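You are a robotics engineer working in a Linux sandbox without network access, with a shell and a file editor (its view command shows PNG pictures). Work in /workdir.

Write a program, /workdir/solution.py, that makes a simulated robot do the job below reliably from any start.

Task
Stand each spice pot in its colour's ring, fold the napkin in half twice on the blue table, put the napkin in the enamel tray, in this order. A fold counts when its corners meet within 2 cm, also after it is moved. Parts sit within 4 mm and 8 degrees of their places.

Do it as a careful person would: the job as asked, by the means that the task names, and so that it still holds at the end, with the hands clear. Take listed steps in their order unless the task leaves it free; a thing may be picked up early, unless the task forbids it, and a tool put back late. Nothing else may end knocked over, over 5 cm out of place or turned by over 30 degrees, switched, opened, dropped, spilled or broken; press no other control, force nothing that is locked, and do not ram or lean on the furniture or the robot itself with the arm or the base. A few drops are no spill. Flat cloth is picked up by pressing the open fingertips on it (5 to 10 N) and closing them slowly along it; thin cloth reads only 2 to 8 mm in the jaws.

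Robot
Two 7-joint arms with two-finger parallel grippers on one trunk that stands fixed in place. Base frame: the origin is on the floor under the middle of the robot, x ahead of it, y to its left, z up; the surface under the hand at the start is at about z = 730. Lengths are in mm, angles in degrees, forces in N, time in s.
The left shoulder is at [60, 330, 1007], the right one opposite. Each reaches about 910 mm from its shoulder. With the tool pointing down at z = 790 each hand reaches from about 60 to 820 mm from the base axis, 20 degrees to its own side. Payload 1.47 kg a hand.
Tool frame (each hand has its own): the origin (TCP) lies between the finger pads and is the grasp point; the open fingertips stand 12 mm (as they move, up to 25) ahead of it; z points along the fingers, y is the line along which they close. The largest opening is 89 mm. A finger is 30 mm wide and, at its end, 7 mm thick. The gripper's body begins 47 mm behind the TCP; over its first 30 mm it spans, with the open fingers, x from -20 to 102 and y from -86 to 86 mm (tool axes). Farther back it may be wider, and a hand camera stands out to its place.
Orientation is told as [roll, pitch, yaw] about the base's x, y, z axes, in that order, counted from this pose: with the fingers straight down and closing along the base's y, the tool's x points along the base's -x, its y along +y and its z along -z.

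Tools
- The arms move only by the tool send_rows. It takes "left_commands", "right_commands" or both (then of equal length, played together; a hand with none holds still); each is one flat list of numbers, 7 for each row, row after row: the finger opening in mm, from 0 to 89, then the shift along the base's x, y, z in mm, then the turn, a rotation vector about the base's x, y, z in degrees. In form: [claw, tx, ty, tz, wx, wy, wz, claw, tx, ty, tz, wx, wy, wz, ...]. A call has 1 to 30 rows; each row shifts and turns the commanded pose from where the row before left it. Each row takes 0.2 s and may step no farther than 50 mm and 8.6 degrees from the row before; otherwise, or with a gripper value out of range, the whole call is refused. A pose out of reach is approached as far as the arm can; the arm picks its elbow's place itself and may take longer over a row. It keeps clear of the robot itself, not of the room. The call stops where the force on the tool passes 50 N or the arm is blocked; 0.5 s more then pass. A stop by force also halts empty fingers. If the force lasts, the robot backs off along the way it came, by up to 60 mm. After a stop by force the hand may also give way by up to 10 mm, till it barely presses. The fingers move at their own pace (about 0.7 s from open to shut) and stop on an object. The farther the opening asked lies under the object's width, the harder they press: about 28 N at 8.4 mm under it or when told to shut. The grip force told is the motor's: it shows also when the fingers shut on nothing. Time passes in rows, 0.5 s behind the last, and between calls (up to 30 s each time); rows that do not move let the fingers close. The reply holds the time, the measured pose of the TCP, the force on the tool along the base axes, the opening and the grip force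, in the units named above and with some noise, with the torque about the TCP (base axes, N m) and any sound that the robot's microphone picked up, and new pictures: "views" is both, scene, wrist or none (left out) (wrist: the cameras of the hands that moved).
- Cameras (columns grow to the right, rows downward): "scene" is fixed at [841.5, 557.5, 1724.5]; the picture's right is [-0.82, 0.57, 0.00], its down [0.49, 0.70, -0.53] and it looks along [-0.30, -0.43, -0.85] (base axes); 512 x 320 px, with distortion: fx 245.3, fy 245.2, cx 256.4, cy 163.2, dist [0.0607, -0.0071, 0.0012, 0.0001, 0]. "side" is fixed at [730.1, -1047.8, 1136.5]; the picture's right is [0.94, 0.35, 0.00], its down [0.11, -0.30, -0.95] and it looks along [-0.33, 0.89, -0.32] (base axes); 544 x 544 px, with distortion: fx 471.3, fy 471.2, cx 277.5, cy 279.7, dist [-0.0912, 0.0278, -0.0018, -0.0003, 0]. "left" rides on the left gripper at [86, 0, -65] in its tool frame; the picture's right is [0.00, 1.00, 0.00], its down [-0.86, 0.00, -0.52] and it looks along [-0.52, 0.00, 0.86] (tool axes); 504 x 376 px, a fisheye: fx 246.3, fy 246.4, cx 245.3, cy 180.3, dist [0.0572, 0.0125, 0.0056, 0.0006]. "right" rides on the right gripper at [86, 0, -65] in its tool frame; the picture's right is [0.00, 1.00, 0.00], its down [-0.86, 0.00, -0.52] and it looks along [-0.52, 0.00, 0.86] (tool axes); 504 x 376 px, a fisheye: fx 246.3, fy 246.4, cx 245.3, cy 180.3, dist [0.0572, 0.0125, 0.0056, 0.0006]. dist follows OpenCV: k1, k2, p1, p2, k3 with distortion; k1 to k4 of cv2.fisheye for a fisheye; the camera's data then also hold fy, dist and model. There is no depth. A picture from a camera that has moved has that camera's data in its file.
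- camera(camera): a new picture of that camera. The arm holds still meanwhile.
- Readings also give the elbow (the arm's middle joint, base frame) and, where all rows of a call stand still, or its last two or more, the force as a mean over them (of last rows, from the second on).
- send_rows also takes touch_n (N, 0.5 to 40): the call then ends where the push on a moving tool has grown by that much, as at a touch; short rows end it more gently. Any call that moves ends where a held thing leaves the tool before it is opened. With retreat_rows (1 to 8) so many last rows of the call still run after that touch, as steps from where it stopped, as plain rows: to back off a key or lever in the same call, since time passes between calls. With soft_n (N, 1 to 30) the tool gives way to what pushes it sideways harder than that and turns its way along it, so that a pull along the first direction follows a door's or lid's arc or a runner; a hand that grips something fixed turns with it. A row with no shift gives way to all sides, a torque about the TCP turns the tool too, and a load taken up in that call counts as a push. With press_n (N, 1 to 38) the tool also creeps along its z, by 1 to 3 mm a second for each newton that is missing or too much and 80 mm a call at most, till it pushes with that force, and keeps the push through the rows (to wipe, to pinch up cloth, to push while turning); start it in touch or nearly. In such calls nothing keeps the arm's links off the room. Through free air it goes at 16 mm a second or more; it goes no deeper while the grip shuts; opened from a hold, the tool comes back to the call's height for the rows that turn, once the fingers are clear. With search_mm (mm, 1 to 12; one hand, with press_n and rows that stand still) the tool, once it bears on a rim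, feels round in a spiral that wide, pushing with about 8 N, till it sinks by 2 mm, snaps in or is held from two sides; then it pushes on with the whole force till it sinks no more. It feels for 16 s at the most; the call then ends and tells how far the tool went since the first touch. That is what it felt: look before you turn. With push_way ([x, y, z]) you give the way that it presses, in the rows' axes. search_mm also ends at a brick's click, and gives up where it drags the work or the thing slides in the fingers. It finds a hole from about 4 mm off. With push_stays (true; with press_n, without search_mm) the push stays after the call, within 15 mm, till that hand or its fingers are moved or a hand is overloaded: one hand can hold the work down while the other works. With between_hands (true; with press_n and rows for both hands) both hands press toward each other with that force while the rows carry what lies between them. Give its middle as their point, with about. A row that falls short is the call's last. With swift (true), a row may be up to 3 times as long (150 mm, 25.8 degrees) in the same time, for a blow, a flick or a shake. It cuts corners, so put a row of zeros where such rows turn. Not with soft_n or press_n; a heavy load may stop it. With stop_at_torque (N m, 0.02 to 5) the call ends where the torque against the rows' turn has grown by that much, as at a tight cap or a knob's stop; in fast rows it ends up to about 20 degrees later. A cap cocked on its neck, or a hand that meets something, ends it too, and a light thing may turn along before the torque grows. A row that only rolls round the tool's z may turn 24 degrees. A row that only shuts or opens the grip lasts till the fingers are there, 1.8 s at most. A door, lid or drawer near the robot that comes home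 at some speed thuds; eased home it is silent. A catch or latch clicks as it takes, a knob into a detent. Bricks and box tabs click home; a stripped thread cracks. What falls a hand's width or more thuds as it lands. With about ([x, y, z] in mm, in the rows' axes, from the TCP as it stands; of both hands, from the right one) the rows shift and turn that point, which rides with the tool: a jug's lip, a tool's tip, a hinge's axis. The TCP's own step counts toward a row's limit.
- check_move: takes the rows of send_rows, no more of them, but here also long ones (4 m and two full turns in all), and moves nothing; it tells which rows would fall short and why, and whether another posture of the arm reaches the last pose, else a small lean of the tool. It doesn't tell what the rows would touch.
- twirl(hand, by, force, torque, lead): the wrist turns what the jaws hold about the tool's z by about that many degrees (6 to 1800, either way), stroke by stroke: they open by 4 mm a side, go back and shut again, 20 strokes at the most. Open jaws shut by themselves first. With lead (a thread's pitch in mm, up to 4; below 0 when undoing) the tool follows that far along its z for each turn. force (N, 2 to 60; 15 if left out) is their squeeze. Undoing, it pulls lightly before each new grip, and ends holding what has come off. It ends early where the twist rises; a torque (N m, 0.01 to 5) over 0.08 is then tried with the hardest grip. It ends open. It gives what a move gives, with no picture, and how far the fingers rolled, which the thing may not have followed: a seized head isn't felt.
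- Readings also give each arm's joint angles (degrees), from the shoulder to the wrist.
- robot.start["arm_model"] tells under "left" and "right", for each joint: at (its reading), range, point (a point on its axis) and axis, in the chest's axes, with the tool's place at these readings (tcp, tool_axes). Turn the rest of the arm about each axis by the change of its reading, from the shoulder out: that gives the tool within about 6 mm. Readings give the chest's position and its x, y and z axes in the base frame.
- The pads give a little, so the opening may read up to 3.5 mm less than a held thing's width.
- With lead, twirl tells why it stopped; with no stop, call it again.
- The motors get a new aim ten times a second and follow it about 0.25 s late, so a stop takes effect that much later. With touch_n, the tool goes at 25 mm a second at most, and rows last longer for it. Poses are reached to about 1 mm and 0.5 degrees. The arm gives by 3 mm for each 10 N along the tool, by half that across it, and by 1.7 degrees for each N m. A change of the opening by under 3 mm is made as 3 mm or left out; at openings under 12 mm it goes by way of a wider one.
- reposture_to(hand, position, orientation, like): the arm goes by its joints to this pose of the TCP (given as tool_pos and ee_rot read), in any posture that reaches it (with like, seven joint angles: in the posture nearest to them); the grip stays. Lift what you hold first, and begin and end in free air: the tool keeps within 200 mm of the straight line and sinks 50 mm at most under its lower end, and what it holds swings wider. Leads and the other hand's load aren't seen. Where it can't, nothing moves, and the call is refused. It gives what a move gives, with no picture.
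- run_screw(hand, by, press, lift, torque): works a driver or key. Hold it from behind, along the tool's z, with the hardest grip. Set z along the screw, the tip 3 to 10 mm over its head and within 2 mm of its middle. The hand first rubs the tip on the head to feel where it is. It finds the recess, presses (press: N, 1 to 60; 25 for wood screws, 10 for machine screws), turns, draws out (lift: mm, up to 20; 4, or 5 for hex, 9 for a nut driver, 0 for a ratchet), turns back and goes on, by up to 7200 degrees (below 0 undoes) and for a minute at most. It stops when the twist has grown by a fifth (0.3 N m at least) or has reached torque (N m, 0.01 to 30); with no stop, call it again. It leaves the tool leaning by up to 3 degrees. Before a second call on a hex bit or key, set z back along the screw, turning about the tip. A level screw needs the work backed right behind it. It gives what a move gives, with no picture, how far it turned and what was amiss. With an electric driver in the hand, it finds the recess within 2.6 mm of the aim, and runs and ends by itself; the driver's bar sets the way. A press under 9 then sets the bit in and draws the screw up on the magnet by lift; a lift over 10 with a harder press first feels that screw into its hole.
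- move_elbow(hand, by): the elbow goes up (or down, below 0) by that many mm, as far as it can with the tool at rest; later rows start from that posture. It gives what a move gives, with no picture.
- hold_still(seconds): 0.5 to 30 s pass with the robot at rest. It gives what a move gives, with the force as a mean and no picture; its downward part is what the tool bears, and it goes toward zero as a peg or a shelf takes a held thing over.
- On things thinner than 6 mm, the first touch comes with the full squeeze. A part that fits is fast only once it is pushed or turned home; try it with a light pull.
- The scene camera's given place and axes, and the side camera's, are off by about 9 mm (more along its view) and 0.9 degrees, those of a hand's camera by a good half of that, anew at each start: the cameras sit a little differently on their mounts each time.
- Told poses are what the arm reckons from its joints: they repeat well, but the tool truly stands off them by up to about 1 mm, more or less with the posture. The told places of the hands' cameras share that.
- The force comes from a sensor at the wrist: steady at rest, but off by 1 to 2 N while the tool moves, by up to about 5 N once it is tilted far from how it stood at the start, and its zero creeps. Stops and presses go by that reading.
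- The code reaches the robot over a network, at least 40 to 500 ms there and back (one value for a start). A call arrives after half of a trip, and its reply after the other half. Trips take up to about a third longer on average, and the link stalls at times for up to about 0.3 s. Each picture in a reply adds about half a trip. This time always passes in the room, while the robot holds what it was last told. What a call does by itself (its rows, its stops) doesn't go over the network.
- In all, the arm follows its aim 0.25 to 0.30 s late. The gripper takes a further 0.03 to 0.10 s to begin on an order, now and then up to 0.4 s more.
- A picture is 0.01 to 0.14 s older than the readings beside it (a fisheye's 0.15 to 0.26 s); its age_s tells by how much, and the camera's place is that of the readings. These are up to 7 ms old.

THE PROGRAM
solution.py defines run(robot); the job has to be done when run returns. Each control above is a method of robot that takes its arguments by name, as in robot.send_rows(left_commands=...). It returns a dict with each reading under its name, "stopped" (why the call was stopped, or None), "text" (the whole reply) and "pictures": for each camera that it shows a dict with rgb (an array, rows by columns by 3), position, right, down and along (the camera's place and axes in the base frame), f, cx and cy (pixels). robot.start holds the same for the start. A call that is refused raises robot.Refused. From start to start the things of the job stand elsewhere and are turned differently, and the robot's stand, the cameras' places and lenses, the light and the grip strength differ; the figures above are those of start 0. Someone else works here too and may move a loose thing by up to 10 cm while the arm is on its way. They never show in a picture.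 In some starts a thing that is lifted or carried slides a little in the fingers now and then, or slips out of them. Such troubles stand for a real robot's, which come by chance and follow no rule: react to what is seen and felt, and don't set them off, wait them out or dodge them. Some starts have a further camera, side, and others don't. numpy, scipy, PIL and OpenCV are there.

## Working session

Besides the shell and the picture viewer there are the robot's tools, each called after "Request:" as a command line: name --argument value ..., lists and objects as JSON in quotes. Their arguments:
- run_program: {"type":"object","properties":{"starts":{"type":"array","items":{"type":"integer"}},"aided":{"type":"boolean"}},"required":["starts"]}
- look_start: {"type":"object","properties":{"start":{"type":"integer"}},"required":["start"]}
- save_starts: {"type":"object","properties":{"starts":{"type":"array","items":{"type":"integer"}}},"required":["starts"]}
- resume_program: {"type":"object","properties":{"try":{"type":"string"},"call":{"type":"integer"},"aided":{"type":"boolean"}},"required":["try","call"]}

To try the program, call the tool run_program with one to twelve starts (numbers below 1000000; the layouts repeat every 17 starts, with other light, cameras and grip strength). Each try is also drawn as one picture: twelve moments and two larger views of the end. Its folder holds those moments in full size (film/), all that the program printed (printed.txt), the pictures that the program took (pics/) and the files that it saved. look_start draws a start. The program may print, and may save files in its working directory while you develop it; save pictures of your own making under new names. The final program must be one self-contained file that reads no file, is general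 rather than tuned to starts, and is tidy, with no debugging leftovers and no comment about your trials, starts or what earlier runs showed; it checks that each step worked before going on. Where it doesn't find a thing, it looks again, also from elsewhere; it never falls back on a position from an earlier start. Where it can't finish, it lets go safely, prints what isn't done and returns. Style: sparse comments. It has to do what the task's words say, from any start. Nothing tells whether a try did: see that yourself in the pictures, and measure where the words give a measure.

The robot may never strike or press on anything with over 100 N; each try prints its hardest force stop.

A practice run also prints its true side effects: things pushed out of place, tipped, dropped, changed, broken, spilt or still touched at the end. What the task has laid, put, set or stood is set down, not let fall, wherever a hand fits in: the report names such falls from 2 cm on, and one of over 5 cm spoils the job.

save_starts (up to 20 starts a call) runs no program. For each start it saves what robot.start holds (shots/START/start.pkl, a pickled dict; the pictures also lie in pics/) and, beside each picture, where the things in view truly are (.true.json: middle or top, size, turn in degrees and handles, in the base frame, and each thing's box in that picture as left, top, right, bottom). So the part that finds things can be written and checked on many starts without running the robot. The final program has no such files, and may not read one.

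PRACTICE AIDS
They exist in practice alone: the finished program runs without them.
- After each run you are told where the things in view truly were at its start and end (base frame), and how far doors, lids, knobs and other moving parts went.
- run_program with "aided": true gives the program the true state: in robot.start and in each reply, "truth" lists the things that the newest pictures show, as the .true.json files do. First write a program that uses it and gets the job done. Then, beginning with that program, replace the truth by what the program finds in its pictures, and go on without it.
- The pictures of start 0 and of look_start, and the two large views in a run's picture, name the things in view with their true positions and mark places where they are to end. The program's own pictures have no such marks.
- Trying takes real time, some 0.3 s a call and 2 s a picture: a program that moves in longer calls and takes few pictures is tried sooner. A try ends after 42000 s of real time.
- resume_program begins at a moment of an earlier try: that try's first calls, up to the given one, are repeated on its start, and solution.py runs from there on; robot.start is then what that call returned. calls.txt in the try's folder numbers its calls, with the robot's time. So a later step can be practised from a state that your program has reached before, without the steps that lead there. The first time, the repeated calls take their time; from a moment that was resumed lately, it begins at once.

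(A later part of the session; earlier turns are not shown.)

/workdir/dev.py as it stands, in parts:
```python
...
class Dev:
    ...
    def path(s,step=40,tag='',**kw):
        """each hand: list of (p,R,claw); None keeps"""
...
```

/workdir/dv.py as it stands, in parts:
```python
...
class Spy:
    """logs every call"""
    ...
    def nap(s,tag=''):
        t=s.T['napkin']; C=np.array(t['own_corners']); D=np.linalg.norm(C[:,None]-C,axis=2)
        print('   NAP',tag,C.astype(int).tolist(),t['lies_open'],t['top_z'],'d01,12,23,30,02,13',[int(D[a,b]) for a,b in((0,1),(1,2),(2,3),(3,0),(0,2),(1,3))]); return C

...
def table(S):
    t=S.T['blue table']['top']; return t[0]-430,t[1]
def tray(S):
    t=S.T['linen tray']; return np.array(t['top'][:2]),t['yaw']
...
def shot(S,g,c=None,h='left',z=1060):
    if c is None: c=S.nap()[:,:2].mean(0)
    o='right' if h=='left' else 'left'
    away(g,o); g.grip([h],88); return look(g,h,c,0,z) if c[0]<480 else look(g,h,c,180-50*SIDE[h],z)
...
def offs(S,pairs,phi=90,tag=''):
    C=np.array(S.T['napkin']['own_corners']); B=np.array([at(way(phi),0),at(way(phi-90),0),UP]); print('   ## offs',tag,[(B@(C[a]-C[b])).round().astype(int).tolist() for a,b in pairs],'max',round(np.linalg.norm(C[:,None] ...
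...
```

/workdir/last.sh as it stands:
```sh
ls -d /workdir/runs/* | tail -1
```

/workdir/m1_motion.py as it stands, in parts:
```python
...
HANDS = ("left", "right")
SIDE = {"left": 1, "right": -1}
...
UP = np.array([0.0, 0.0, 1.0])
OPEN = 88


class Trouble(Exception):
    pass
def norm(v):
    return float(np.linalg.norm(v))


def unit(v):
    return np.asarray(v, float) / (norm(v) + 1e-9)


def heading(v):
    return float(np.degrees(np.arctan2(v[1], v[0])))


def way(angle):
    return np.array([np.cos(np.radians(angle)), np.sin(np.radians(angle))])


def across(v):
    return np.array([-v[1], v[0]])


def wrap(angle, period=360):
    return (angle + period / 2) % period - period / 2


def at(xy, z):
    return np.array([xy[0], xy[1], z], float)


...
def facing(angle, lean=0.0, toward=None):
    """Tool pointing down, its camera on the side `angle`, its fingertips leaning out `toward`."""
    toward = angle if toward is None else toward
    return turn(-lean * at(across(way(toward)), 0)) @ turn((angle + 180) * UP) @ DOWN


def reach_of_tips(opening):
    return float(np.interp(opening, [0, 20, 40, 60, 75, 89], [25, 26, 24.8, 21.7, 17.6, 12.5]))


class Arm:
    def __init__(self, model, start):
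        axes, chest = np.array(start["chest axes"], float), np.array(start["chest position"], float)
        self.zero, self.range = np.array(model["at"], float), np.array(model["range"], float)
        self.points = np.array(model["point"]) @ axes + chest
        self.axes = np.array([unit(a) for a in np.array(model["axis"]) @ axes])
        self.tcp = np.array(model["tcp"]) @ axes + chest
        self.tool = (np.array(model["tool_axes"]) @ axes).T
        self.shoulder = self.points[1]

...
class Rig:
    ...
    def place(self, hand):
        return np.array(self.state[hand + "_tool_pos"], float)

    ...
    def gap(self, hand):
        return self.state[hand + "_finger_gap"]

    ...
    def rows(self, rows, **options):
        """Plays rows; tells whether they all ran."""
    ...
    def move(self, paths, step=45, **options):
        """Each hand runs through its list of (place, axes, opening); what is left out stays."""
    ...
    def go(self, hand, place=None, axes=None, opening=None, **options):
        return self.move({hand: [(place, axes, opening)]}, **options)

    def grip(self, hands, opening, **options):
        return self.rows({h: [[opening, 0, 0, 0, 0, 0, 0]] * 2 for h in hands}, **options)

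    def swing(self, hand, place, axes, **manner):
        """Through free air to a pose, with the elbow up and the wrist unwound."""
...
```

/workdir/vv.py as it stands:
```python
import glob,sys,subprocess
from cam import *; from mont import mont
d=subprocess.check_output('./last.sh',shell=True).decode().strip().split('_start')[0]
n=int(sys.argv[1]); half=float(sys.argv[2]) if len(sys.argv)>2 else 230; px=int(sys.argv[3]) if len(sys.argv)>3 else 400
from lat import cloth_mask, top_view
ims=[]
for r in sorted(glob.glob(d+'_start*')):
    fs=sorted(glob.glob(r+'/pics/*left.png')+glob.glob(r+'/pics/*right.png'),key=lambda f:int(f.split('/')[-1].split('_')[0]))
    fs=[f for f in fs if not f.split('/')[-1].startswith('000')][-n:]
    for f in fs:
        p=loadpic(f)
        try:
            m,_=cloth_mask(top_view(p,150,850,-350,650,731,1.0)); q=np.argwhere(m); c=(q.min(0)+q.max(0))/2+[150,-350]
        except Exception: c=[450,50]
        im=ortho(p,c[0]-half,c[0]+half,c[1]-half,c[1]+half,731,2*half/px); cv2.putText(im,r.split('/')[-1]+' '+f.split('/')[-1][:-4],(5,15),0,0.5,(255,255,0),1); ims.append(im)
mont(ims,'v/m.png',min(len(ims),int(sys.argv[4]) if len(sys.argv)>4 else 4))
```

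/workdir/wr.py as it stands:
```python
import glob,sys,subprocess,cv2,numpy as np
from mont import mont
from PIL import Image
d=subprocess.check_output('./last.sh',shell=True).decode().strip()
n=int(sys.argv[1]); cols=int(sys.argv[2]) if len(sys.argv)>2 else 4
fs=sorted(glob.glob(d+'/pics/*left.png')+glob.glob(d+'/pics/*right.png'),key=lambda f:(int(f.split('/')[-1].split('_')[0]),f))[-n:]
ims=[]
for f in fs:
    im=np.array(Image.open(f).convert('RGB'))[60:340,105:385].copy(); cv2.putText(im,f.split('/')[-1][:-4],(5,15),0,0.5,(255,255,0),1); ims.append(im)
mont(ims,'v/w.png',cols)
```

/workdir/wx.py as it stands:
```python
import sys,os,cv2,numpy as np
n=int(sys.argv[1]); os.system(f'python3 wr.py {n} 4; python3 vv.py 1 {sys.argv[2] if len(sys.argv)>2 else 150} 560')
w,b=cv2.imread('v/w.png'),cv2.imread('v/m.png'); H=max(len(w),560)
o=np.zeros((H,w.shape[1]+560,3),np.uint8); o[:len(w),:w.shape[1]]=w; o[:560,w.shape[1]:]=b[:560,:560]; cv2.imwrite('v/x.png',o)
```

```bash
cd /workdir; tail -8 runs/067_start16/calls.txt; cat > solution.py <<'EOF'
import sys; sys.path.insert(0,'/workdir')
from dv import *
def run(robot):
    S=Spy(robot); g=Rig(S); S.camera(camera='scene'); C=S.nap()[:,:2]; pairs=[(0,3),(1,3),(2,3)]; h='left'
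    def see(tag):
        g.rows({h:[[g.claw[h],0,0,0,0,0,0]]},views='wrist'); offs(S,pairs,0,tag)
    def pat(p,secs,drag=(0,0),f=8,c=24,a=-90):
        g.move({h:[(at(p,800),facing(a),c),(at(p,735+27+6),)]},step=25)
        g.rows({h:[[c,0,0,0,0,0,0]]*int(secs*5)},press_n=f)
        if norm(drag): g.rows({h:[[c,*(np.array(drag)/5),0,0,0,0]]*5},press_n=f)
        g.go(h,g.place(h)+[0,0,70],step=25)
    K=C[0]
    g.swing(h,at(K+[10,20],860),facing(0),elbow=40)
    pat(K+[10,20],1.5,a=0); see('pat 1.5'); S.hold_still(seconds=5); see('5 s later')
    pat(K+[10,20],6,f=20,a=0); see('pat 6s 20N'); S.hold_still(seconds=5); see('5 s later')
    pat(K+[14,40],1.2,drag=(0,-12),f=4,a=0); see('drag'); S.hold_still(seconds=5); see('5 s later')
    shot(S,g); S.nap('end'); offs(S,pairs,0,'end')
EOF
echo 0 > q.txt
```

```text
85 206.0 s send_rows
86 206.9 s send_rows
87 209.1 s send_rows
88 211.1 s send_rows
89 215.8 s reposture_to
90 217.3 s send_rows
91 220.7 s reposture_to
92 220.8 s camera
```

Request:
resume_program --try "067_start16" --call 91 --aided true

```text
start 16: the program ran to its end; ended at 274 s after 25 calls; force stops 0; side effects: none; picture: runs/068_start16/film.png
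truly, at the start (base frame, mm): spice stand middle [515.0, -252.0, 743.0], turned -7.0 degrees; salt pot middle [471.0, -522.0, 758.0], turned 3.0 degrees; pepper pot middle [625.0, -544.0, 758.0], turned 117.0 degrees; chilli pot middle [393.0, -359.0, 758.0], turned -164.0 degrees; turmeric pot middle [545.0, -506.0, 758.0], turned -131.0 degrees; coriander pot middle [652.0, -609.0, 758.0], turned 18.0 degrees; cumin pot middle [405.0, -569.0, 758.0], turned -68.0 degrees; ginger pot middle [550.0, -565.0, 758.0], turned 7.0 degrees; cloves pot middle [822.0, -533.0, 758.0], turned 72.0 degrees; napkin middle [525.0, 279.0, 749.0], its own corners [[441.0, 368.0, 735.0], [423.0, 161.0, 735.0], [593.0, 166.0, 735.0], [615.0, 386.0, 735.0]], 39% lying open; blue table top [640.0, -55.0, 730.0], turned -90.0 degrees; linen tray top [527.0, 278.0, 734.0], turned -88.0 degrees; enamel tray middle [527.0, 278.0, 742.0], turned -88.0 degrees; yellow t-shirt middle [730.0, -47.0, 763.0], its own corners (two of the hem, then the upper outer ends) [[677.0, -126.0, 732.0], [657.0, 49.0, 735.0], [725.0, 20.0, 731.0], [733.0, -69.0, 731.0]], the middle of its top edge [747.0, 17.0, 732.0], 18% lying open; folded teal t-shirt middle [778.0, -362.0, 761.0], turned -89.0 degrees
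truly, at the end (base frame, mm): spice stand middle [515.0, -252.0, 743.0], turned -7.0 degrees; salt pot middle [471.0, -522.0, 758.0], turned 3.0 degrees; pepper pot middle [625.0, -544.0, 758.0], turned 117.0 degrees; chilli pot middle [393.0, -359.0, 758.0], turned -164.0 degrees; turmeric pot middle [545.0, -506.0, 758.0], turned -131.0 degrees; coriander pot middle [652.0, -609.0, 758.0], turned 18.0 degrees; cumin pot middle [405.0, -569.0, 758.0], turned -68.0 degrees; ginger pot middle [550.0, -565.0, 758.0], turned 7.0 degrees; cloves pot middle [822.0, -533.0, 758.0], turned 72.0 degrees; napkin middle [336.0, 165.0, 737.0], its own corners [[253.0, 93.0, 746.0], [261.0, 93.0, 746.0], [270.0, 79.0, 740.0], [257.0, 79.0, 735.0]], 26% lying open; blue table top [640.0, -55.0, 730.0], turned -90.0 degrees; linen tray top [334.0, 193.0, 734.0], turned 180.0 degrees; enamel tray middle [334.0, 193.0, 742.0], turned 180.0 degrees; inner sleeve middle [470.0, -765.0, 767.0], turned 0.0 degrees
```

```bash
cd /workdir; cat $(./last.sh)/log.txt | cut -c1-200; python3 wx.py 7 170
```

```text
   NAP  [[248, 109, 748], [256, 105, 737], [265, 87, 735], [250, 93, 735]] 0.28 759.0 d01,12,23,30,02,13 [14, 20, 16, 20, 30, 13]
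2 repo  2s t224  |l [259 129 861] y-180 F[0 0 0] gap88.1 g0 q[  8 -36  40 161  29  51  23]
3 send  2s t225  |l [257 128 767] y-180 F[0 0 0] gap23.9 g0
4 send press_n=8 8s t227  |l [258 127 762] y-180 F[-1  0  7] gap23.9 g0
5 send  4s t229  |l [257 129 830] y180 F[0 0 0] gap23.9 g0
6 send  1s t230  |l [258 129 830] y180 F[0 0 0] gap23.9 g0
   ## offs pat 1.5 [[-2, -15, 9], [6, -12, 2], [15, 6, 0]] max 28
7 hold  3s t235 
8 send  1s t236  |l [258 129 830] y180 F[0 0 0] gap23.9 g0
   ## offs 5 s later [[-2, -15, 9], [6, -12, 2], [15, 6, 0]] max 28
9 send  2s t238  |l [258 129 767] y180 F[1 0 0] gap23.9 g0
10 send press_n=20 43s t244  |l [261 126 762] y-180 F[ 0  1 21] gap24.8 g2
11 send  5s t246  |l [258 129 824] y180 F[0 0 0] gap23.9 g0
12 send  1s t247  |l [258 129 824] y180 F[0 0 0] gap23.9 g0
   ## offs pat 6s 20N [[-2, -13, 4], [6, -12, 2], [15, 7, 0]] max 27
13 hold  3s t252 
14 send  1s t253  |l [258 129 824] y180 F[0 0 0] gap23.9 g0
   ## offs 5 s later [[-2, -13, 4], [6, -12, 2], [15, 7, 0]] max 27
15 send  1s t255  |l [262 150 768] y-180 F[0 0 0] gap23.9 g0
16 send press_n=4 6s t257  |l [263 149 762] y180 F[0 1 6] gap23.9 g0
17 send press_n=4 9s t258  |l [262 137 762] y-180 F[0 1 4] gap23.9 g0
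18 send  4s t261  |l [262 138 830] y180 F[0 0 0] gap23.9 g0
19 send  1s t262  |l [262 138 830] y180 F[0 0 0] gap23.9 g0
   ## offs drag [[-4, -14, 11], [4, -14, 11], [13, 0, 5]] max 23
20 hold  4s t267 
21 send  1s t268  |l [262 138 830] y180 F[0 0 0] gap23.9 g0
   ## offs 5 s later [[-4, -14, 11], [4, -14, 11], [13, 0, 5]] max 23
   NAP  [[253, 93, 746], [261, 93, 746], [270, 79, 740], [257, 79, 735]] 0.26 759.0 d01,12,23,30,02,13 [8, 17, 13, 18, 22, 18]
22 repo  1s t269  |r [ 380 -419 1000] y90 F[0 0 0] gap35.6 g0 q[-16 -28   0 138   0  70  74]
23 send  1s t271  |l [262 138 830] y180 F[0 0 0] gap87.6 g0
24 repo  2s t274  |l [ 410   86 1060] y-180 F[0 0 0] gap87.6 g0 q[ 34 -10   1 112   0  78  35]
   NAP end [[253, 93, 746], [261, 93, 746], [270, 79, 740], [257, 79, 735]] 0.26 759.0 d01,12,23,30,02,13 [8, 17, 13, 18, 22, 18]
   ## offs end [[-4, -14, 11], [4, -14, 11], [13, 0, 5]] max 23
```

View /workdir/v/x.png

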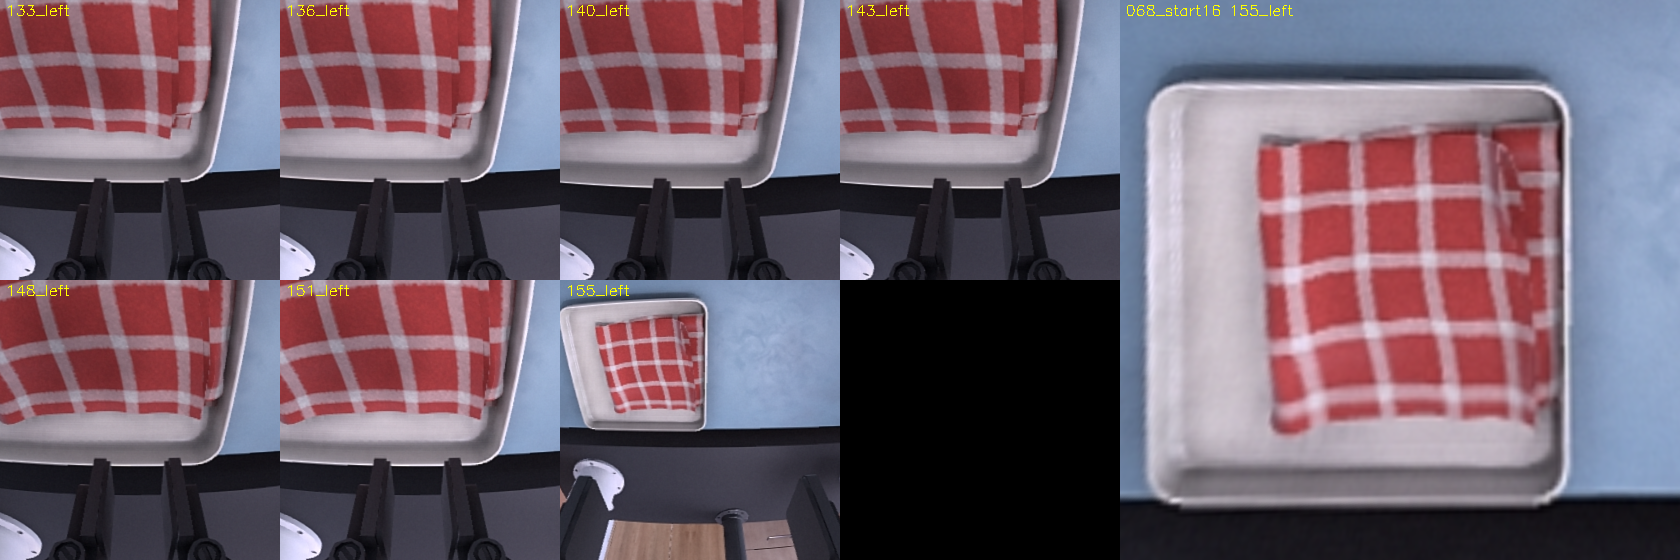

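```bash
cd /workdir; cat runs/052_start16/solution.py; sed -n 1,40p runs/052_start16/log.txt | cut -c1-170; ls runs/052_start16/pics | head -8; cat shots/16/pics/000_scene.true.json | head -c 1500
```

```text
import sys; sys.path.insert(0,'/workdir')
from dv import *
def run(robot):
    S=Spy(robot); g=Rig(S); xn=210; yc=45
    edge(S,g,0,3,False,xn,yc); shot(S,g)
    edge(S,g,1,2,False,xn,yc); shot(S,g)
   NAP  [[330, 237, 731], [541, 184, 763], [569, -86, 732], [315, -99, 731]] 0.82 763.0 d01,12,23,30,02,13 [219, 273, 254, 336, 401, 363]
1 repo  2s t66  |l [359 222 860] y-98 F[0 0 0] gap87.6 g0 q[ 17 -20   3 157   1  43 101]
swing left True
2 repo  2s t69  |r [346 -89 860] y90 F[0 0 0] gap50.0 g0 q[ 39  -9   2 146   0  43 130]
swing right True
3 send  3s t71  |l [360 223 759] y-98 F[0 0 0] gap46.3 g0 |r [346 -88 758] y90 F[0 0 0] gap46.1 g0
4 send press_n=8 5s t73  |l [362 222 754] y-98 F[-2  2 12] gap46.1 g2 |r [346 -88 754] y90 F[-2 -2 12] gap46.8 g2
5 send press_n=8 16s t78  |l [362 222 756] y-98 F[1 0 4] gap2.0 g28 |r [347 -87 756] y90 F[0 0 8] gap2.0 g27
   gaps [(2.0, 27.8), (2.0, 27.0)]
   NAP pinched [[350, 233, 730], [525, 194, 756], [554, -91, 732], [334, -97, 730]] 0.76 759.0 d01,12,23,30,02,13 [181, 287, 220, 330, 382, 349]
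6 send  8s t80  |l [471 207 950] y-91 F[0 0 0] gap2.0 g28 |r [466 -95 950] y89 F[0 0 0] gap2.0 g27
7 send  12s t82  |l [ 613  193 1074] y-90 F[0 0 1] gap2.0 g28 |r [ 614 -104 1074] y90 F[0 0 0] gap2.0 g26
8 send touch_n=2 7s t84 stopped in row 4 (left hand): the force on the tool changed  |l [ 613  203 1074] y-90 F[ 0 -1  0] gap2.0 g28 |r [ 614 -113 1074] y90 F[0 1 0] gap2
   span 316.40184892000866
   NAP hang [[623, 214, 1035], [629, 197, 765], [641, -110, 765], [618, -123, 1033]] 0.07 1064.0 d01,12,23,30,02,13 [270, 307, 269, 337, 422, 417]
9 send  19s t87  |l [284 201 784] y-90 F[0 0 0] gap2.0 g28 |r [ 284 -112  786] y90 F[0 0 0] gap2.0 g27
   NAP laid [[283, 213, 744], [565, 202, 731], [565, -117, 741], [279, -121, 744]] 0.88 776.0 d01,12,23,30,02,13 [282, 319, 286, 334, 434, 431]
10 send  8s t90  |l [291 202 759] y-90 F[0 0 0] gap2.0 g28 |r [ 291 -111  759] y90 F[0 0 0] gap2.0 g27
11 send  4s t90  |l [291 202 757] y-90 F[0 0 0] gap2.0 g28 |r [ 291 -111  757] y90 F[0 0 0] gap2.0 g27
12 send press_n=8 5s t92  |l [293 201 756] y-90 F[-1  2 14] gap2.0 g28 |r [ 292 -110  756] y90 F[0 0 4] gap2.0 g27
13 send press_n=8 5s t94  |l [274 207 755] y-90 F[ 2 -3  7] gap42.0 g1 |r [ 273 -114  755] y90 F[2 3 7] gap42.0 g2
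14 send  2s t95  |l [270 209 822] y-90 F[0 0 0] gap41.6 g0 |r [ 270 -118  821] y90 F[0 0 0] gap41.6 g0
   NAP free [[237, 217, 731], [565, 202, 731], [566, -117, 741], [239, -124, 731]] 0.97 741.0 d01,12,23,30,02,13 [328, 319, 327, 341, 468, 461]
   NAP  [[237, 217, 731], [565, 202, 731], [566, -117, 741], [239, -124, 731]] 0.97 741.0 d01,12,23,30,02,13 [328, 319, 327, 341, 468, 461]
15 repo  2s t97  |r [ 380 -420 1000] y90 F[0 0 0] gap41.6 g0 q[-16 -28   0 138   0  70  74]
16 send  1s t99  |l [270 209 822] y-90 F[0 0 0] gap87.6 g0
17 repo  2s t102  |l [ 552   44 1060] y180 F[0 0 0] gap87.6 g0 q[29 19  2 78  0 84 30]
   NAP  [[237, 217, 731], [565, 202, 731], [566, -117, 741], [239, -124, 731]] 0.97 741.0 d01,12,23,30,02,13 [328, 319, 327, 341, 468, 461]
19 repo  2s t104  |l [534 192 860] y-91 F[-1  0  0] gap87.6 g0 q[ 18  12  -2 121   0  47 105]
swing left True
20 repo  1s t106  |r [ 535 -107  860] y91 F[0 0 0] gap41.6 g0 q[ 25  18   0 113   0  50 115]
swing right True
21 send  1s t108  |l [535 193 758] y-91 F[0 0 1] gap45.6 g0 |r [ 536 -108  758] y91 F[0 0 0] gap45.6 g0
22 send press_n=8 3s t109  |l [535 193 754] y-91 F[-2  0  9] gap46.3 g1 |r [ 536 -107  755] y91 F[-2 -1  8] gap46.3 g1
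23 send press_n=8 8s t112  |l [535 192 756] y-91 F[0 0 7] gap2.0 g24 |r [ 537 -107  756] y91 F[-1  0  8] gap2.0 g23
   gaps [(2.0, 24.4), (2.0, 22.7)]
   NAP pinched [[247, 216, 731], [549, 202, 730], [551, -119, 730], [251, -124, 731]] 0.94 747.0 d01,12,23,30,02,13 [302, 321, 300, 340, 452, 441]
24 send  7s t114  |l [391 189 950] y-90 F[0 0 0] gap2.0 g25 |r [ 391 -102  950] y90 F[0 0 0] gap2.0 g22
25 send  6s t116  |l [ 230  190 1075] y-90 F[0 0 0] gap2.0 g25 |r [ 230  -99 1074] y90 F[0 0 0] gap2.0 g22
26 send touch_n=2 5s t118 stopped in row 5 (left hand): the force on the tool changed  |l [ 230  202 1076] y-90 F[ 0 -1  0] gap2.0 g24 |r [ 230 -113 1075] y90 F[0 2 0] ga
035_left.json
035_left.png
059_left.json
059_left.png
081_left.json
081_left.png
{"time_s": 0.0, "things": [{"name": "spice stand", "centre": [515.0, -252.0, 743.0], "size": [154.0, 154.0, 26.0], "yaw": -7.0, "tilt": 0, "foot_top_z": [730.0, 756.0], "box": [223, 155, 263, 191]}, {"name": "salt pot", "centre": [471.0, -522.0, 758.0], "size": [30.0, 30.0, 56.0], "yaw": 3.0, "tilt": 0, "foot_top_z": [730.0, 786.0], "box": [176, 206, 188, 220]}, {"name": "pepper pot", "centre": [625.0, -544.0, 758.0], "size": [30.0, 30.0, 56.0], "yaw": 117.0, "tilt": 0, "foot_top_z": [730.0, 786.0], "box": [201, 240, 213, 253]}, {"name": "chilli pot", "centre": [393.0, -359.0, 758.0], "size": [30.0, 30.0, 56.0], "yaw": -164.0, "tilt": 0, "foot_top_z": [730.0, 786.0], "box": [197, 164, 207, 177]}, {"name": "turmeric pot", "centre": [545.0, -506.0, 758.0], "size": [30.0, 30.0, 56.0], "yaw": -131.0, "tilt": 0, "foot_top_z": [730.0, 786.0], "box": [194, 216, 206, 229]}, {"name": "coriander pot", "centre": [652.0, -609.0, 758.0], "size": [30.0, 30.0, 56.0], "yaw": 18.0, "tilt": 0, "foot_top_z": [730.0, 786.0], "box": [192, 261, 205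, 275]}, {"name": "cumin pot", "centre": [405.0, -569.0, 758.0], "size": [30.0, 30.0, 56.0], "yaw": -68.0, "tilt": 0, "foot_top_z": [730.0, 786.0], "box": [154, 204, 167, 218]}, {"name": "ginger pot", "centre": [550.0, -565.0, 758.0], "size": [30.0, 30.0, 56.0], "yaw": 7.0, "tilt": 0, "foot_top_z": [730.0, 786.0], "box": [181, 229, 193, 243]}, {"name": "cloves pot", "centre": [822.0, -533.0, 758.0], "size": [30.0, 30.0, 56.0], "yaw": 72.0, "tilt": 0, "fo
```

```bash
cd /workdir; cat runs/064_start16/log.txt | cut -c1-170
```

```text
   NAP  [[237, 217, 731], [565, 202, 731], [566, -117, 741], [239, -124, 731]] 0.97 741.0 d01,12,23,30,02,13 [328, 319, 327, 341, 468, 461]
1 repo  2s t104  |l [548 190 860] y-90 F[0 1 0] gap87.6 g0 q[ 19  15  -3 117   1  48 105]
2 repo  2s t107  |r [ 550 -106  861] y90 F[0 0 0] gap41.6 g0 q[ 25  20   0 109   0  51 114]
3 send  2s t109  |l [548 190 757] y-90 F[0 0 0] gap53.6 g0 |r [ 549 -105  757] y90 F[0 0 0] gap53.6 g0
4 send press_n=9 3s t111  |l [549 190 753] y-90 F[-1  1  8] gap54.5 g3 |r [ 550 -104  753] y90 F[-3  0 10] gap54.5 g2
5 send press_n=9 12s t114  |l [527 190 756] y-90 F[1 0 9] gap6.9 g5 |r [ 528 -104  756] y90 F[2 0 9] gap2.8 g7
   gaps [(6.9, 5.4), (2.8, 7.2)]
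   NAP scooped [[237, 217, 731], [528, 200, 734], [528, -118, 736], [239, -124, 731]] 0.92 750.0 d01,12,23,30,02,13 [291, 318, 289, 341, 443, 434]
6 send  15s t117  |l [319 196 804] y-90 F[0 0 0] gap2.0 g28 |r [ 320 -105  804] y90 F[0 0 0] gap2.4 g6
   NAP over [[237, 217, 731], [318, 206, 781], [321, -119, 785], [239, -124, 731]] 0.53 798.0 d01,12,23,30,02,13 [95, 325, 98, 341, 350, 342]
7 send  9s t119  |l [272 184 761] y-90 F[0 0 0] gap2.0 g28 |r [ 274 -115  761] y90 F[0 0 0] gap2.4 g5
   ## offs f1 down [[-23, 38, 7], [-5, 38, 11]] max 348
8 send  6s t120  |l [256 185 761] y-90 F[0 0 0] gap32.1 g0 |r [ 258 -115  761] y90 F[0 0 0] gap32.3 g0
   ## offs f1 opened [[-23, 8, 13], [-6, 13, 7]] max 345
9 send  6s t123  |l [203 184 831] y-90 F[0 0 0] gap32.1 g0 |r [ 205 -115  831] y90 F[0 0 0] gap32.3 g0
   NAP free [[234, 216, 731], [239, 193, 741], [247, -129, 737], [235, -123, 731]] 0.52 747.0 d01,12,23,30,02,13 [25, 322, 14, 339, 345, 316]
   ## offs f1 swept [[-23, 5, 10], [-6, 12, 6]] max 345
   NAP  [[234, 216, 731], [239, 193, 741], [247, -129, 737], [235, -123, 731]] 0.52 747.0 d01,12,23,30,02,13 [25, 322, 14, 339, 345, 316]
10 repo  2s t126  |r [ 380 -419 1000] y90 F[-1  0  0] gap32.3 g0 q[-16 -28   0 138   0  70  74]
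11 send  1s t128  |l [203 184 831] y-90 F[0 0 0] gap87.6 g0
12 repo  2s t130  |l [ 389   39 1061] y-180 F[0 0 0] gap87.6 g0 q[ 37  -8   4 110   1  78  41]
   NAP  [[234, 216, 731], [239, 193, 741], [247, -129, 737], [235, -123, 731]] 0.52 747.0 d01,12,23,30,02,13 [25, 322, 14, 339, 345, 316]
14 repo  2s t133  |l [ 381  420 1001] y-90 F[0 0 0] gap87.6 g0 q[-16 -28   0 138   0  70  74]
15 repo  3s t139  |r [249 188 860] y1 F[0 0 0] gap32.3 g0 q[  69   22    1  106   -1   52 -110]
16 reposture_to REFUSED it found no way there; nothing moved
   ## swing failed left
17 send  6s t144  |l [391 192 757] y-179 F[0 0 0] gap55.6 g0 |r [249 191 758] y1 F[0 0 0] gap56.4 g0
18 send press_n=9 5s t145  |l [390 192 753] y-179 F[-3  1  9] gap56.4 g2 |r [249 192 752] y1 F[-2 -3 10] gap57.3 g2
19 send press_n=9 17s t148  |l [391 166 756] y-179 F[0 2 6] gap4.1 g23 |r [250 169 756] y1 F[0 2 8] gap2.8 g8
   gaps [(4.1, 22.8), (2.8, 7.8)]
   NAP scooped [[236, 168, 733], [240, 169, 758], [246, -124, 736], [233, -118, 732]] 0.46 760.0 d01,12,23,30,02,13 [25, 293, 14, 286, 292, 288]
   ## offs scooped [[-4, 1, -25], [-13, -6, -4], [7, -286, 1], [-2, -293, 22]] max 294
## [ 133.9  -19.7 -116.2  150.   -34.9   23.2   49.2] [  68.6   32.2    1.1  109.4   -3.3   42.1 -108.7]
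20 send  27s t152  |l [393 -37 808] y-179 F[-1  0  0] gap4.1 g22 |r [251 -44 805] y1 F[0 0 0] gap2.8 g7
   ## offs over [[-5, -1, -28], [-13, -6, -5], [5, -78, 49], [-3, -83, 72]] max 110
   NAP over [[237, -44, 781], [242, -45, 809], [246, -128, 737], [233, -122, 732]] 0.29 809.0 d01,12,23,30,02,13 [28, 109, 15, 92, 95, 109]
21 send  14s t154  |l [393 -81 765] y-179 F[0 0 1] gap4.1 g22 |r [252 -83 764] y1 F[0 0 0] gap2.8 g7
   ## offs f2 down [[-5, -1, -28], [-15, -8, -4], [6, -40, 9], [-4, -47, 33]] max 58
22 send  13s t157  |l [394 -97 765] y-179 F[0 0 0] gap31.6 g0 |r [251 -99 763] y1 F[0 0 0] gap32.1 g0
   ## offs f2 opened [[-4, -18, 1], [-14, -9, 0], [6, -26, 21], [-4, -17, 20]] max 42
23 send  5s t158  |l [ 395 -122  765] y-179 F[0 0 0] gap31.6 g0 |r [ 252 -130  764] y1 F[0 0 0] gap32.1 g0
     > left hand out of reach, approached as far as the arm can: row 3 (row 3: joint 1 at its end (1 is at the shoulder); short by 6.0 mm and 0.0 degrees)
   NAP free [[237, -122, 742], [240, -123, 737], [247, -131, 731], [233, -122, 731]] 0.27 753.0 d01,12,23,30,02,13 [5, 12, 16, 11, 17, 9]
   ## offs f2 swept [[-3, -1, 5], [-14, -9, 0], [4, 0, 11], [-7, -8, 6]] max 17
   NAP  [[237, -122, 742], [240, -123, 737], [247, -131, 731], [233, -122, 731]] 0.27 753.0 d01,12,23,30,02,13 [5, 12, 16, 11, 17, 9]
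24 repo  13s t163  |r [ 380 -420 1000] y90 F[0 0 0] gap32.1 g0 q[-15 -28  -1 138   0  70  75]
25 send  3s t165  |l [ 395 -122  765] y-179 F[0 0 0] gap87.6 g0
26 repo  2s t168  |l [ 389 -124 1059] y180 F[-1  0  0] gap87.6 g0 q[54 17  1 80  0 83 54]
```

```bash
cd /workdir; cp m1_motion.py m1_old.bak; python3 - <<'EOF'
s=open('m1_motion.py').read()
s=s.replace('''OPEN = 88

''','''OPEN = 88
TABLE = 730

''')
s=s.replace('''class Arm:
''','''def tips(xy, z, angle, opening=0, lean=0.0, toward=None):
    """Place, axes and opening of a hand whose fingertips stand at xy, z."""
    R = facing(angle, lean, toward)
    return at(xy, z) - R[:, 2] * reach_of_tips(opening), R, opening


def need(done, what):
    if not done:
        raise Trouble(what)


class Arm:
''')
s+='''
    def reaching(self, hand, xy, z, angle, opening=0):
        """Like tips, but leaning outward where the upright tool would fall short."""
        out = xy - self.arm[hand].shoulder[:2]
        short = norm(out) - np.interp(z, [735, 875, 1035, 1100], [705, 690, 640, 605])
        return tips(xy, z, angle, opening, np.clip(short / 3.3, 0, 40), heading(out))

    def rise(self, hands, z=880):
        low = [h for h in hands if self.place(h)[2] < z - 5]
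        return not low or self.move({h: [(at(self.place(h), z),)] for h in low})

    def rest(self, hand):
        """Out of the other hand's way."""
        goal = np.array([330, SIDE[hand] * 400, 1000.0])
        if norm(self.place(hand) - goal) > 30:
            self.rise([hand])
            if not self.swing(hand, goal, facing(SIDE[hand] * 90)):
                self.go(hand, goal)
'''
open('m1_motion.py','w').write(s)
EOF
cat > m5_cloth.py <<'EOF'
NAPKIN = 340
TRAY = 118
RIM = TABLE + 24
STILL = [0] * 6


class Cloth:
    """Two-handed work on the napkin. Pairs of points list the left hand's first."""

    def __init__(self, rig):
        self.rig = rig

    def holds(self):
        return all(0.8 < self.rig.gap(h) < 16 for h in HANDS)

    def span(self):
        return norm(self.fingertips("left") - self.fingertips("right"))

    def middle(self):
        return (self.fingertips("left") + self.fingertips("right")) / 2

    def fingertips(self, hand):
        return (self.rig.place(hand) + self.rig.axes(hand)[:, 2] * reach_of_tips(0))[:2]

    def hover(self, spots, angles, opening):
        """Both hands come to stand over their spots."""
        rig, z = self.rig, TABLE + 110
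        in_file = abs(wrap(angles[0])) < 45
        manners = [{"elbow": 75}, {"wrist": -100}] if in_file else [{}, {}]
        rig.rise(HANDS)
        if in_file or norm(rig.place("right")[:2] - spots[0]) < 260:
            rig.rest("right")
        for hand, spot, angle, manner in zip(HANDS, spots, angles, manners):
            aside = [0, SIDE[hand] * (110 if in_file else 30)]
            place, axes, _ = rig.reaching(hand, spot + aside, z + 30, angle)
            need(rig.swing(hand, place, axes, **manner), "a hand could not get over the napkin")
        need(rig.move({h: [rig.reaching(h, s, z, a, opening)] for h, s, a in zip(HANDS, spots, angles)}),
             "a hand could not get over the napkin")

    def close(self, pose, opening, floor, force):
        """Presses the open fingertips down and shuts them slowly; pose(k, width) is hand k's pose."""
        rig = self.rig
        above = {h: [(pose(k, opening)[0] + UP * (floor + d), pose(k, opening)[1], opening) for d in (40, 3)]
                 for k, h in enumerate(HANDS)}
        need(rig.move(above), "the fingers could not be set on the napkin")
        rig.rows({h: [[opening, *STILL]] * 4 for h in HANDS}, press_n=force)
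        widths = np.linspace(opening, 16, int(round((opening - 16) / 6)) + 1)
        rows = {h: [] for h in HANDS}
        for k, hand in enumerate(HANDS):
            for wide, narrow in zip(widths, widths[1:]):
                (p, R, _), (q, Q, _) = pose(k, wide), pose(k, narrow)
                rows[hand].append([narrow, *(q - p), *Rotation.from_matrix(Q @ R.T).as_rotvec(degrees=True)])
            drift = (pose(k, 10)[0] - pose(k, 16)[0]) * [1, 1, 0]
            rows[hand] += [[0, *drift, 0, 0, 0]] * 2 + [[0, *STILL]] * 3
        rig.rows(rows, press_n=force)
        need(self.holds(), "a pinch caught no cloth")

    def pinch(self, spots, inward, opening=46, floor=TABLE + 1, lean=0, force=8):
        """Both fingers of each hand stand on the cloth and close along `inward`."""
        angles = [heading(across(n) * np.sign(across(n) @ (s - np.mean(spots, 0)))) for s, n in zip(spots, inward)]
        self.hover(spots, angles, opening)
        self.close(lambda k, width: tips(spots[k], width / 2 * np.sin(np.radians(lean)), angles[k], width,
                                         lean, heading(inward[k])), opening, floor, force)

    def scoop(self, ends, inward, layers, deep, side=12):
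        """One finger pins the cloth `deep` inside its edge, the other brings the edge in from outside."""
        along = unit(ends[0] - ends[1])
        pins = [end - SIDE[h] * side * along + deep * inward for h, end in zip(HANDS, ends)]
        angles, opening, step = [heading(along), heading(-along)], deep + 11, 0.45 + 0.6 * layers

        def pose(k, width):
            lean = np.degrees(np.arcsin(step / (max(width, 16) + 7)))
            return tips(pins[k] - inward * width / 2, step / 2, angles[k], width, lean, heading(inward))

        self.hover([p - inward * opening / 2 for p in pins], angles, opening)
        self.close(pose, opening, TABLE + 1, 9)

    def carry(self, path, span, step=25):
        """Path: the middle between the fingertips, their height, the heading from the right hand to the left."""
        rig = self.rig
        moved = rig.move({h: [rig.reaching(h, m + SIDE[h] * span / 2 * way(a), z, a + 90 - 90 * SIDE[h])
                              for m, z, a in path] for h in HANDS}, step=step)
        need(self.holds(), "the napkin slipped from the fingers")
        need(moved, "the hands were stopped while carrying the napkin")

    def tauten(self):
        apart = at(unit(self.fingertips("left") - self.fingertips("right")), 0) * 3
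        count = int(np.clip((NAPKIN - self.span()) / 6, 1, 30))
        self.rig.rows({h: [[0, *(SIDE[h] * apart), 0, 0, 0]] * count for h in HANDS}, touch_n=2)
        need(self.holds(), "the napkin slipped from the fingers")
        return self.span() - 3

    def lay(self, end, forward, length):
        """Hangs the held edge out taut and draws the cloth down along x, until the hands are low over `end`."""
        start, ahead = end - [forward * (length + 15), 0], np.array([forward, 0.0])
        self.carry([(start - 20 * ahead, TABLE + length + 26, 90)], self.span(), step=45)
        span = self.tauten()
        stops = [(-25, length + 4), (30, length - 24), (length - 25, 40), (length + 22, 30)]
        self.carry([(start + s * ahead, TABLE + z, 90) for s, z in stops], span, step=35)
        return span

    def drop_edge(self, end, forward, span):
        """Lets go of an edge that was laid down turned over."""
        rig = self.rig
        self.carry([(end + [15 * forward, 0], TABLE + 12, 90)], span)
        rig.grip(HANDS, 50)
        rig.move({h: [(rig.place(h) + [20 * forward, 0, 60],)] for h in HANDS})

    def smooth_edge(self, end, forward, span):
        """Lets go of an edge by undoing its pinches on the table."""
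        rig = self.rig
        self.carry([(end, TABLE + 2, 90)], span, step=10)
        rig.rows({h: [[0, *STILL]] * 3 for h in HANDS}, press_n=8)
        widths = [0, *range(12, 43, 6)]
        rig.rows({h: [[b, forward * (b - a) / 2, SIDE[h] * (b - a) / 6, reach_of_tips(b) - reach_of_tips(a), 0, 0, 0]
                      for a, b in zip(widths, widths[1:])] + [[widths[-1], *STILL]] for h in HANDS}, press_n=8)
        rig.rows({h: [[widths[-1], 0, 0, dz, 0, 0, 0] for dz in (10, 30, 30)] for h in HANDS})

    def fold(self, ends, goal, layers, deep=44, side=12):
        """Turns the edge between `ends` over, to lie between the points of `goal`."""
        rig = self.rig
        start, finish = np.mean(ends, 0), np.mean(goal, 0)
        held, along = unit(ends[0] - ends[1]), unit(goal[0] - goal[1])
        self.scoop(ends, across(held) * np.sign(across(held) @ (finish - start)), layers, deep, side)
        ahead, radius, span = unit(finish - start), norm(finish - start) / 2 - deep, self.span()
        first, last = heading(held), heading(held) + wrap(heading(along) - heading(held))
        arc = [((start + finish) / 2 + ahead * radius * s, TABLE + 1 + radius * z, first + (last - first) * (s + 1) / 2)
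               for s, z in ((-0.95, 0.16), (-0.75, 0.43), (-0.3, 0.72), (0.25, 0.72), (0.65, 0.45))]
        self.carry(arc[:2], span)
        if layers == 1:
            span = self.tauten()
        ahead = across(along) * np.sign(across(along) @ ahead)
        landing = finish if layers == 1 else goal[1] + along * (side + span / 2)
        landing, low = landing - ahead * (deep - 14), TABLE + 3 + 3 * layers
        down = [(landing - ahead * s, low + z, last) for s, z in ((22, 24), (4, 10), (0, 0))]
        self.carry(arc[2:] + down[:1], span)
        self.carry(down[1:], span, step=12)
        rig.rows({h: [[width, *(ahead * 5), 0, 0, 0, 0] for width in (10, 20, 30)] for h in HANDS})
        sweep = at(ahead, 0) * (deep + 4)
        rig.move({h: [(rig.place(h) + sweep,), (rig.place(h) + sweep + 70 * UP,)] for h in HANDS}, step=12)

    def drag_in(self, ends, inward, tray, deep=40):
        """Takes the folded napkin by its last crease and draws it over the rim, its corners trailing."""
        rig = self.rig
        self.scoop(ends, inward, 3.5, deep, side=14)
        start, span, ahead, first = self.middle(), self.span(), tray.toward(-inward), heading(ends[0] - ends[1])
        last = first + wrap(heading(ahead) - heading(-inward))
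        self.carry([(start - inward * 10, TABLE + 15, first), (start - inward * 45, RIM + 18, first)]
                   + [(tray.centre + ahead * s, RIM + z, last) for s, z in ((-60, 18), (0, 11), (40, -4), (58, -12))],
                   span, step=12)
        rig.rows({h: [[width, *(ahead * 5), 0, 0, 0, 0] for width in (10, 20, 30)] + [[30, 0, 0, 25, 0, 0, 0]] * 3
                  for h in HANDS})

    def press(self, hand, spot, angle, floor, seconds):
        rig = self.rig
        rig.rise([hand])
        need(rig.swing(hand, *tips(spot, TABLE + 110, angle)[:2]), "a hand could not get over the napkin")
        rig.move({hand: [tips(spot, floor + z, angle, 24) for z in (40, 6)]}, step=25)
        rig.rows({hand: [[24, *STILL]] * int(5 * seconds)}, press_n=18)
        rig.go(hand, rig.place(hand) + 80 * UP, step=25)


class Tray:
    """Its middle, and the heading from the wall that the left hand takes toward that middle."""

    def __init__(self, centre, angle):
        self.centre, self.angle = np.asarray(centre, float), angle

    def toward(self, direction):
        return way(heading(direction) - wrap(heading(direction) - self.angle, 90))

    def handle(self, z, opening=None):
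        return at(self.centre - (TRAY - 1.5) * way(self.angle), z), facing(self.angle + 90), opening


def slide(rig, tray, path):
    """The left hand takes the tray by a wall and slides it through the poses of `path`."""
    z = RIM + 14
    rig.rise(["left"])
    need(rig.swing("left", *tray.handle(z + 110)[:2]), "the hand could not get over the tray")
    need(rig.move({"left": [tray.handle(z + 32, 24)]}) and rig.move({"left": [tray.handle(z)]}, touch_n=6),
         "the fingers did not get round the tray's wall")
    rig.grip(["left"], 0)
    moved = 1.5 < rig.gap("left") < 9 and rig.move({"left": [p.handle(z + 0.5) for p in path]}, step=20)
    rig.grip(["left"], 24)
    rig.rise(["left"])
    need(moved, "the tray did not follow the hand")
EOF
cat >> dv.py <<'EOF'
TABLE=730
EOF
cat > spy.py <<'EOF'
import sys,time,glob,json,numpy as np
src=''.join(open(f).read()+'\n\n' for f in sorted(glob.glob('/workdir/m[0-9]_*.py')))
exec(compile(src,'lib','exec'))
np.set_printoptions(precision=1,suppress=True,linewidth=200)
class Spy:
    def __init__(s,robot,path='log.txt'):
        s.r=robot; s.start=robot.start; s.Refused=robot.Refused; s.T={}; s.take(robot.start); sys.stdout=open(path,'w',buffering=1); s.n=0; s.t0=time.time(); s.k=0
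    def take(s,r):
        for t in r.get('truth',[]): s.T[t['name']]=t
    def __getattr__(s,name):
        f=getattr(s.r,name)
        def call(**kw):
            t=time.time(); s.n+=1
            try: r=f(**kw)
            except s.Refused as e: print(s.n,name,'REFUSED',str(e)[:200]); raise
            s.take(r)
            if r.get('pictures') and s.T:
                s.k+=1; import pickle; pickle.dump({'pics':r['pictures'],'truth':dict(s.T),'n':s.n},open(f'shot{s.k:03d}.pkl','wb'))
            if 'left_tool_pos' in r:
                hs=[h for h in('left','right') if h+'_commands' in kw or kw.get('hand')==h]
                o=' '.join(f'{k}={v}' for k,v in kw.items() if k in('press_n','touch_n','search_mm'))
                print(s.n,name[:4],o,f"{time.time()-t:.0f}s t{r['t']:.0f}",(r['stopped'] or '')[:60],*[f"|{h[0]} {np.round(r[h+'_tool_pos']).astype(int)} y{r[h+'_ee_rot'][2]:.0f} F{np.round(r[h+'_contact_force']).astype(int)} gap{r[h+'_finger_gap']} g{r[h+'_gripper_force']:.0f}"+(f" q{np.round(r[h+'_joint angles']).astype(int)}" if name!='send_rows' else '') for h in hs])
                for l in r['text'].split('\n'):
                    if not l.startswith(('stopped in','t:','left_','right_','chest','left joints','right joints')): print('     >',l[:200])
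            else: print(s.n,name,kw)
            return r
        return call
    def nap(s,tag=''):
        t=s.T['napkin']; C=np.array(t['own_corners']); D=np.linalg.norm(C[:,None]-C,axis=2)
        print('   NAP',tag,f'#{s.n}',C.astype(int).tolist(),t['lies_open'],t['top_z'],'d',[int(D[a,b]) for a,b in((0,1),(1,2),(2,3),(3,0),(0,2),(1,3))]); return C
    def offs(s,pairs,tag=''):
        C=np.array(s.T['napkin']['own_corners']); print('   ## offs',tag,f'#{s.n}',[(C[a]-C[b]).round().astype(int).tolist() for a,b in pairs],'max',round(np.linalg.norm(C[:,None]-C,axis=2).max()))
def variant(vs):
    k=int(open('/workdir/q.txt').read()); open('/workdir/q.txt','w').write(str(k+1)); v=vs[k%len(vs)]; print('   ## variant',v); return v
def shot(g,c,z=1060):
    g.rest('right'); g.rise(['left']); g.grip(['left'],88); a=0 if c[0]<480 else 130
    if not g.swing('left',at(np.array(c)+way(a)*150,z),facing(a)): print('   ## look failed')
    return g.robot.camera(camera='left')['pictures']['left']
def ttray(S):
    t=S.T['linen tray']; return Tray(t['top'][:2],t['yaw']-360*(t['yaw']>90))
EOF
cat > solution.py <<'EOF'
import sys; sys.path.insert(0,'/workdir')
from spy import *
def run(robot):
    S=Spy(robot); g=Rig(S); cl=Cloth(g); t=S.T['blue table']['top']; xn,cy=t[0]-430,t[1]; sy=S.T['spice stand']['centre'][1]
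    near=max(250,xn+25); home=ttray(S); pick=Tray([xn+140,min(385,cy+515)],-180)
    yc=max(sy+77+45+170,min(35,pick.centre[1]-118-195)); print('   ## plan',xn,cy,near,yc,pick.centre)
    def see(tag,c): shot(g,c); return S.nap(tag)[:,:2]
    see('home',home.centre)
    mid=Tray([max((home.centre[0]+pick.centre[0])/2,xn+180),min((home.centre[1]+pick.centre[1])/2,cy+470)],(home.angle-180)/2-10)
    slide(g,home,[mid,pick]); C=see('pick',pick.centre); T=ttray(S); c=T.centre; u=way(T.angle); v=across(u)
    cl.pinch([c+77*u+max((C[1]-c)@v+14,-92)*v,c+77*u+min((C[2]-c)@v-14,92)*v],[-u,-u],42,735,lean=3,force=9)
    m=cl.middle(); w=cl.span(); y1=min(yc,c[1]-118-175); y1=max(y1,sy+77+165)
    cl.carry([(m,815,90)],w,45); cl.carry([(m+[20,-40],980,90),(m+[30,-140],1060,90)],w+50,45)
    end=np.array([near+315,y1]); w=cl.lay(end,1,300); cl.drop_edge(end,1,w); C=see('cycle1',[near+170,yc])
    if c[1]<yc+170+118+30:
        park=Tray([c[0],yc+170+118+35],-180); slide(g,T,[park]); C=see('parked',[near+170,yc]); T=ttray(S)
    for k,(i,j) in enumerate([(0,3),(1,2),(0,3)]):
        a,b=(2*i-j)%4,(2*j-i)%4; n=across(unit(C[i]-C[j])); n=n*np.sign(n@(C[a]-C[i])); inn=[unit(unit(C[a]-C[i])+n),unit(unit(C[b]-C[j])+n)]
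        sp=[p+across(m)*np.sign(across(m)@(q-p))*10+m*31 for p,q,m in((C[i],C[j],inn[0]),(C[j],C[i],inn[1]))]
        cl.pinch(sp,inn); d=-1 if n[0]>0 else 1; phi=heading(sp[0]-sp[1]); m=cl.middle(); w=cl.span()-10
        end=np.array([near+(53 if d<0 else 300),yc]); cl.carry([(m,780,phi),((m+end-[d*309,0])/2,930,(phi+90)/2)],w,45)
        w=cl.lay(end,d,294); cl.smooth_edge(end,d,w); C=see(f'cycle{k+2}',[near+170,yc])
        if S.T['napkin']['lies_open']>=.96 and min(norm(C[q]-C[q-1]) for q in range(4))>315: break
    cl.fold([C[1],C[2]],[C[0],C[3]],1); C=see('fold1',[near+85,yc]); S.offs([(1,0),(2,3)],'fold1')
    e=across(unit(C[3]-C[0])); a=(C[0]+C[1])/2; a[1]=min(C[0,1],C[1,1])+3; b=(C[2]+C[3])/2-[0,5]
    cl.fold([a+e*166,a],[b+e*166,b],2); M=(a+b)/2; C=see('fold2',M+[85,-85]); P=[(0,3),(1,3),(2,3)]; S.offs(P,'fold2')
    n=-across(e); dock=Tray(M+e*85-n*(118+28),heading(e)-180); slide(g,T,[dock]); C=see('docked',M+[85,30]); S.offs(P,'docked'); T=ttray(S)
    cl.drag_in([M+e*168,M],n,T); C=see('in',T.centre); S.offs(P,'in')
    cl.press('left',C.mean(0)+e*10-n*20,heading(e),736,5); C=see('pressed',T.centre); S.offs(P,'pressed')
    slide(g,ttray(S),[mid,home]); C=see('home',home.centre); S.offs(P,'home')
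EOF
python3 -c "import spy"
```

```text
(no output)
```

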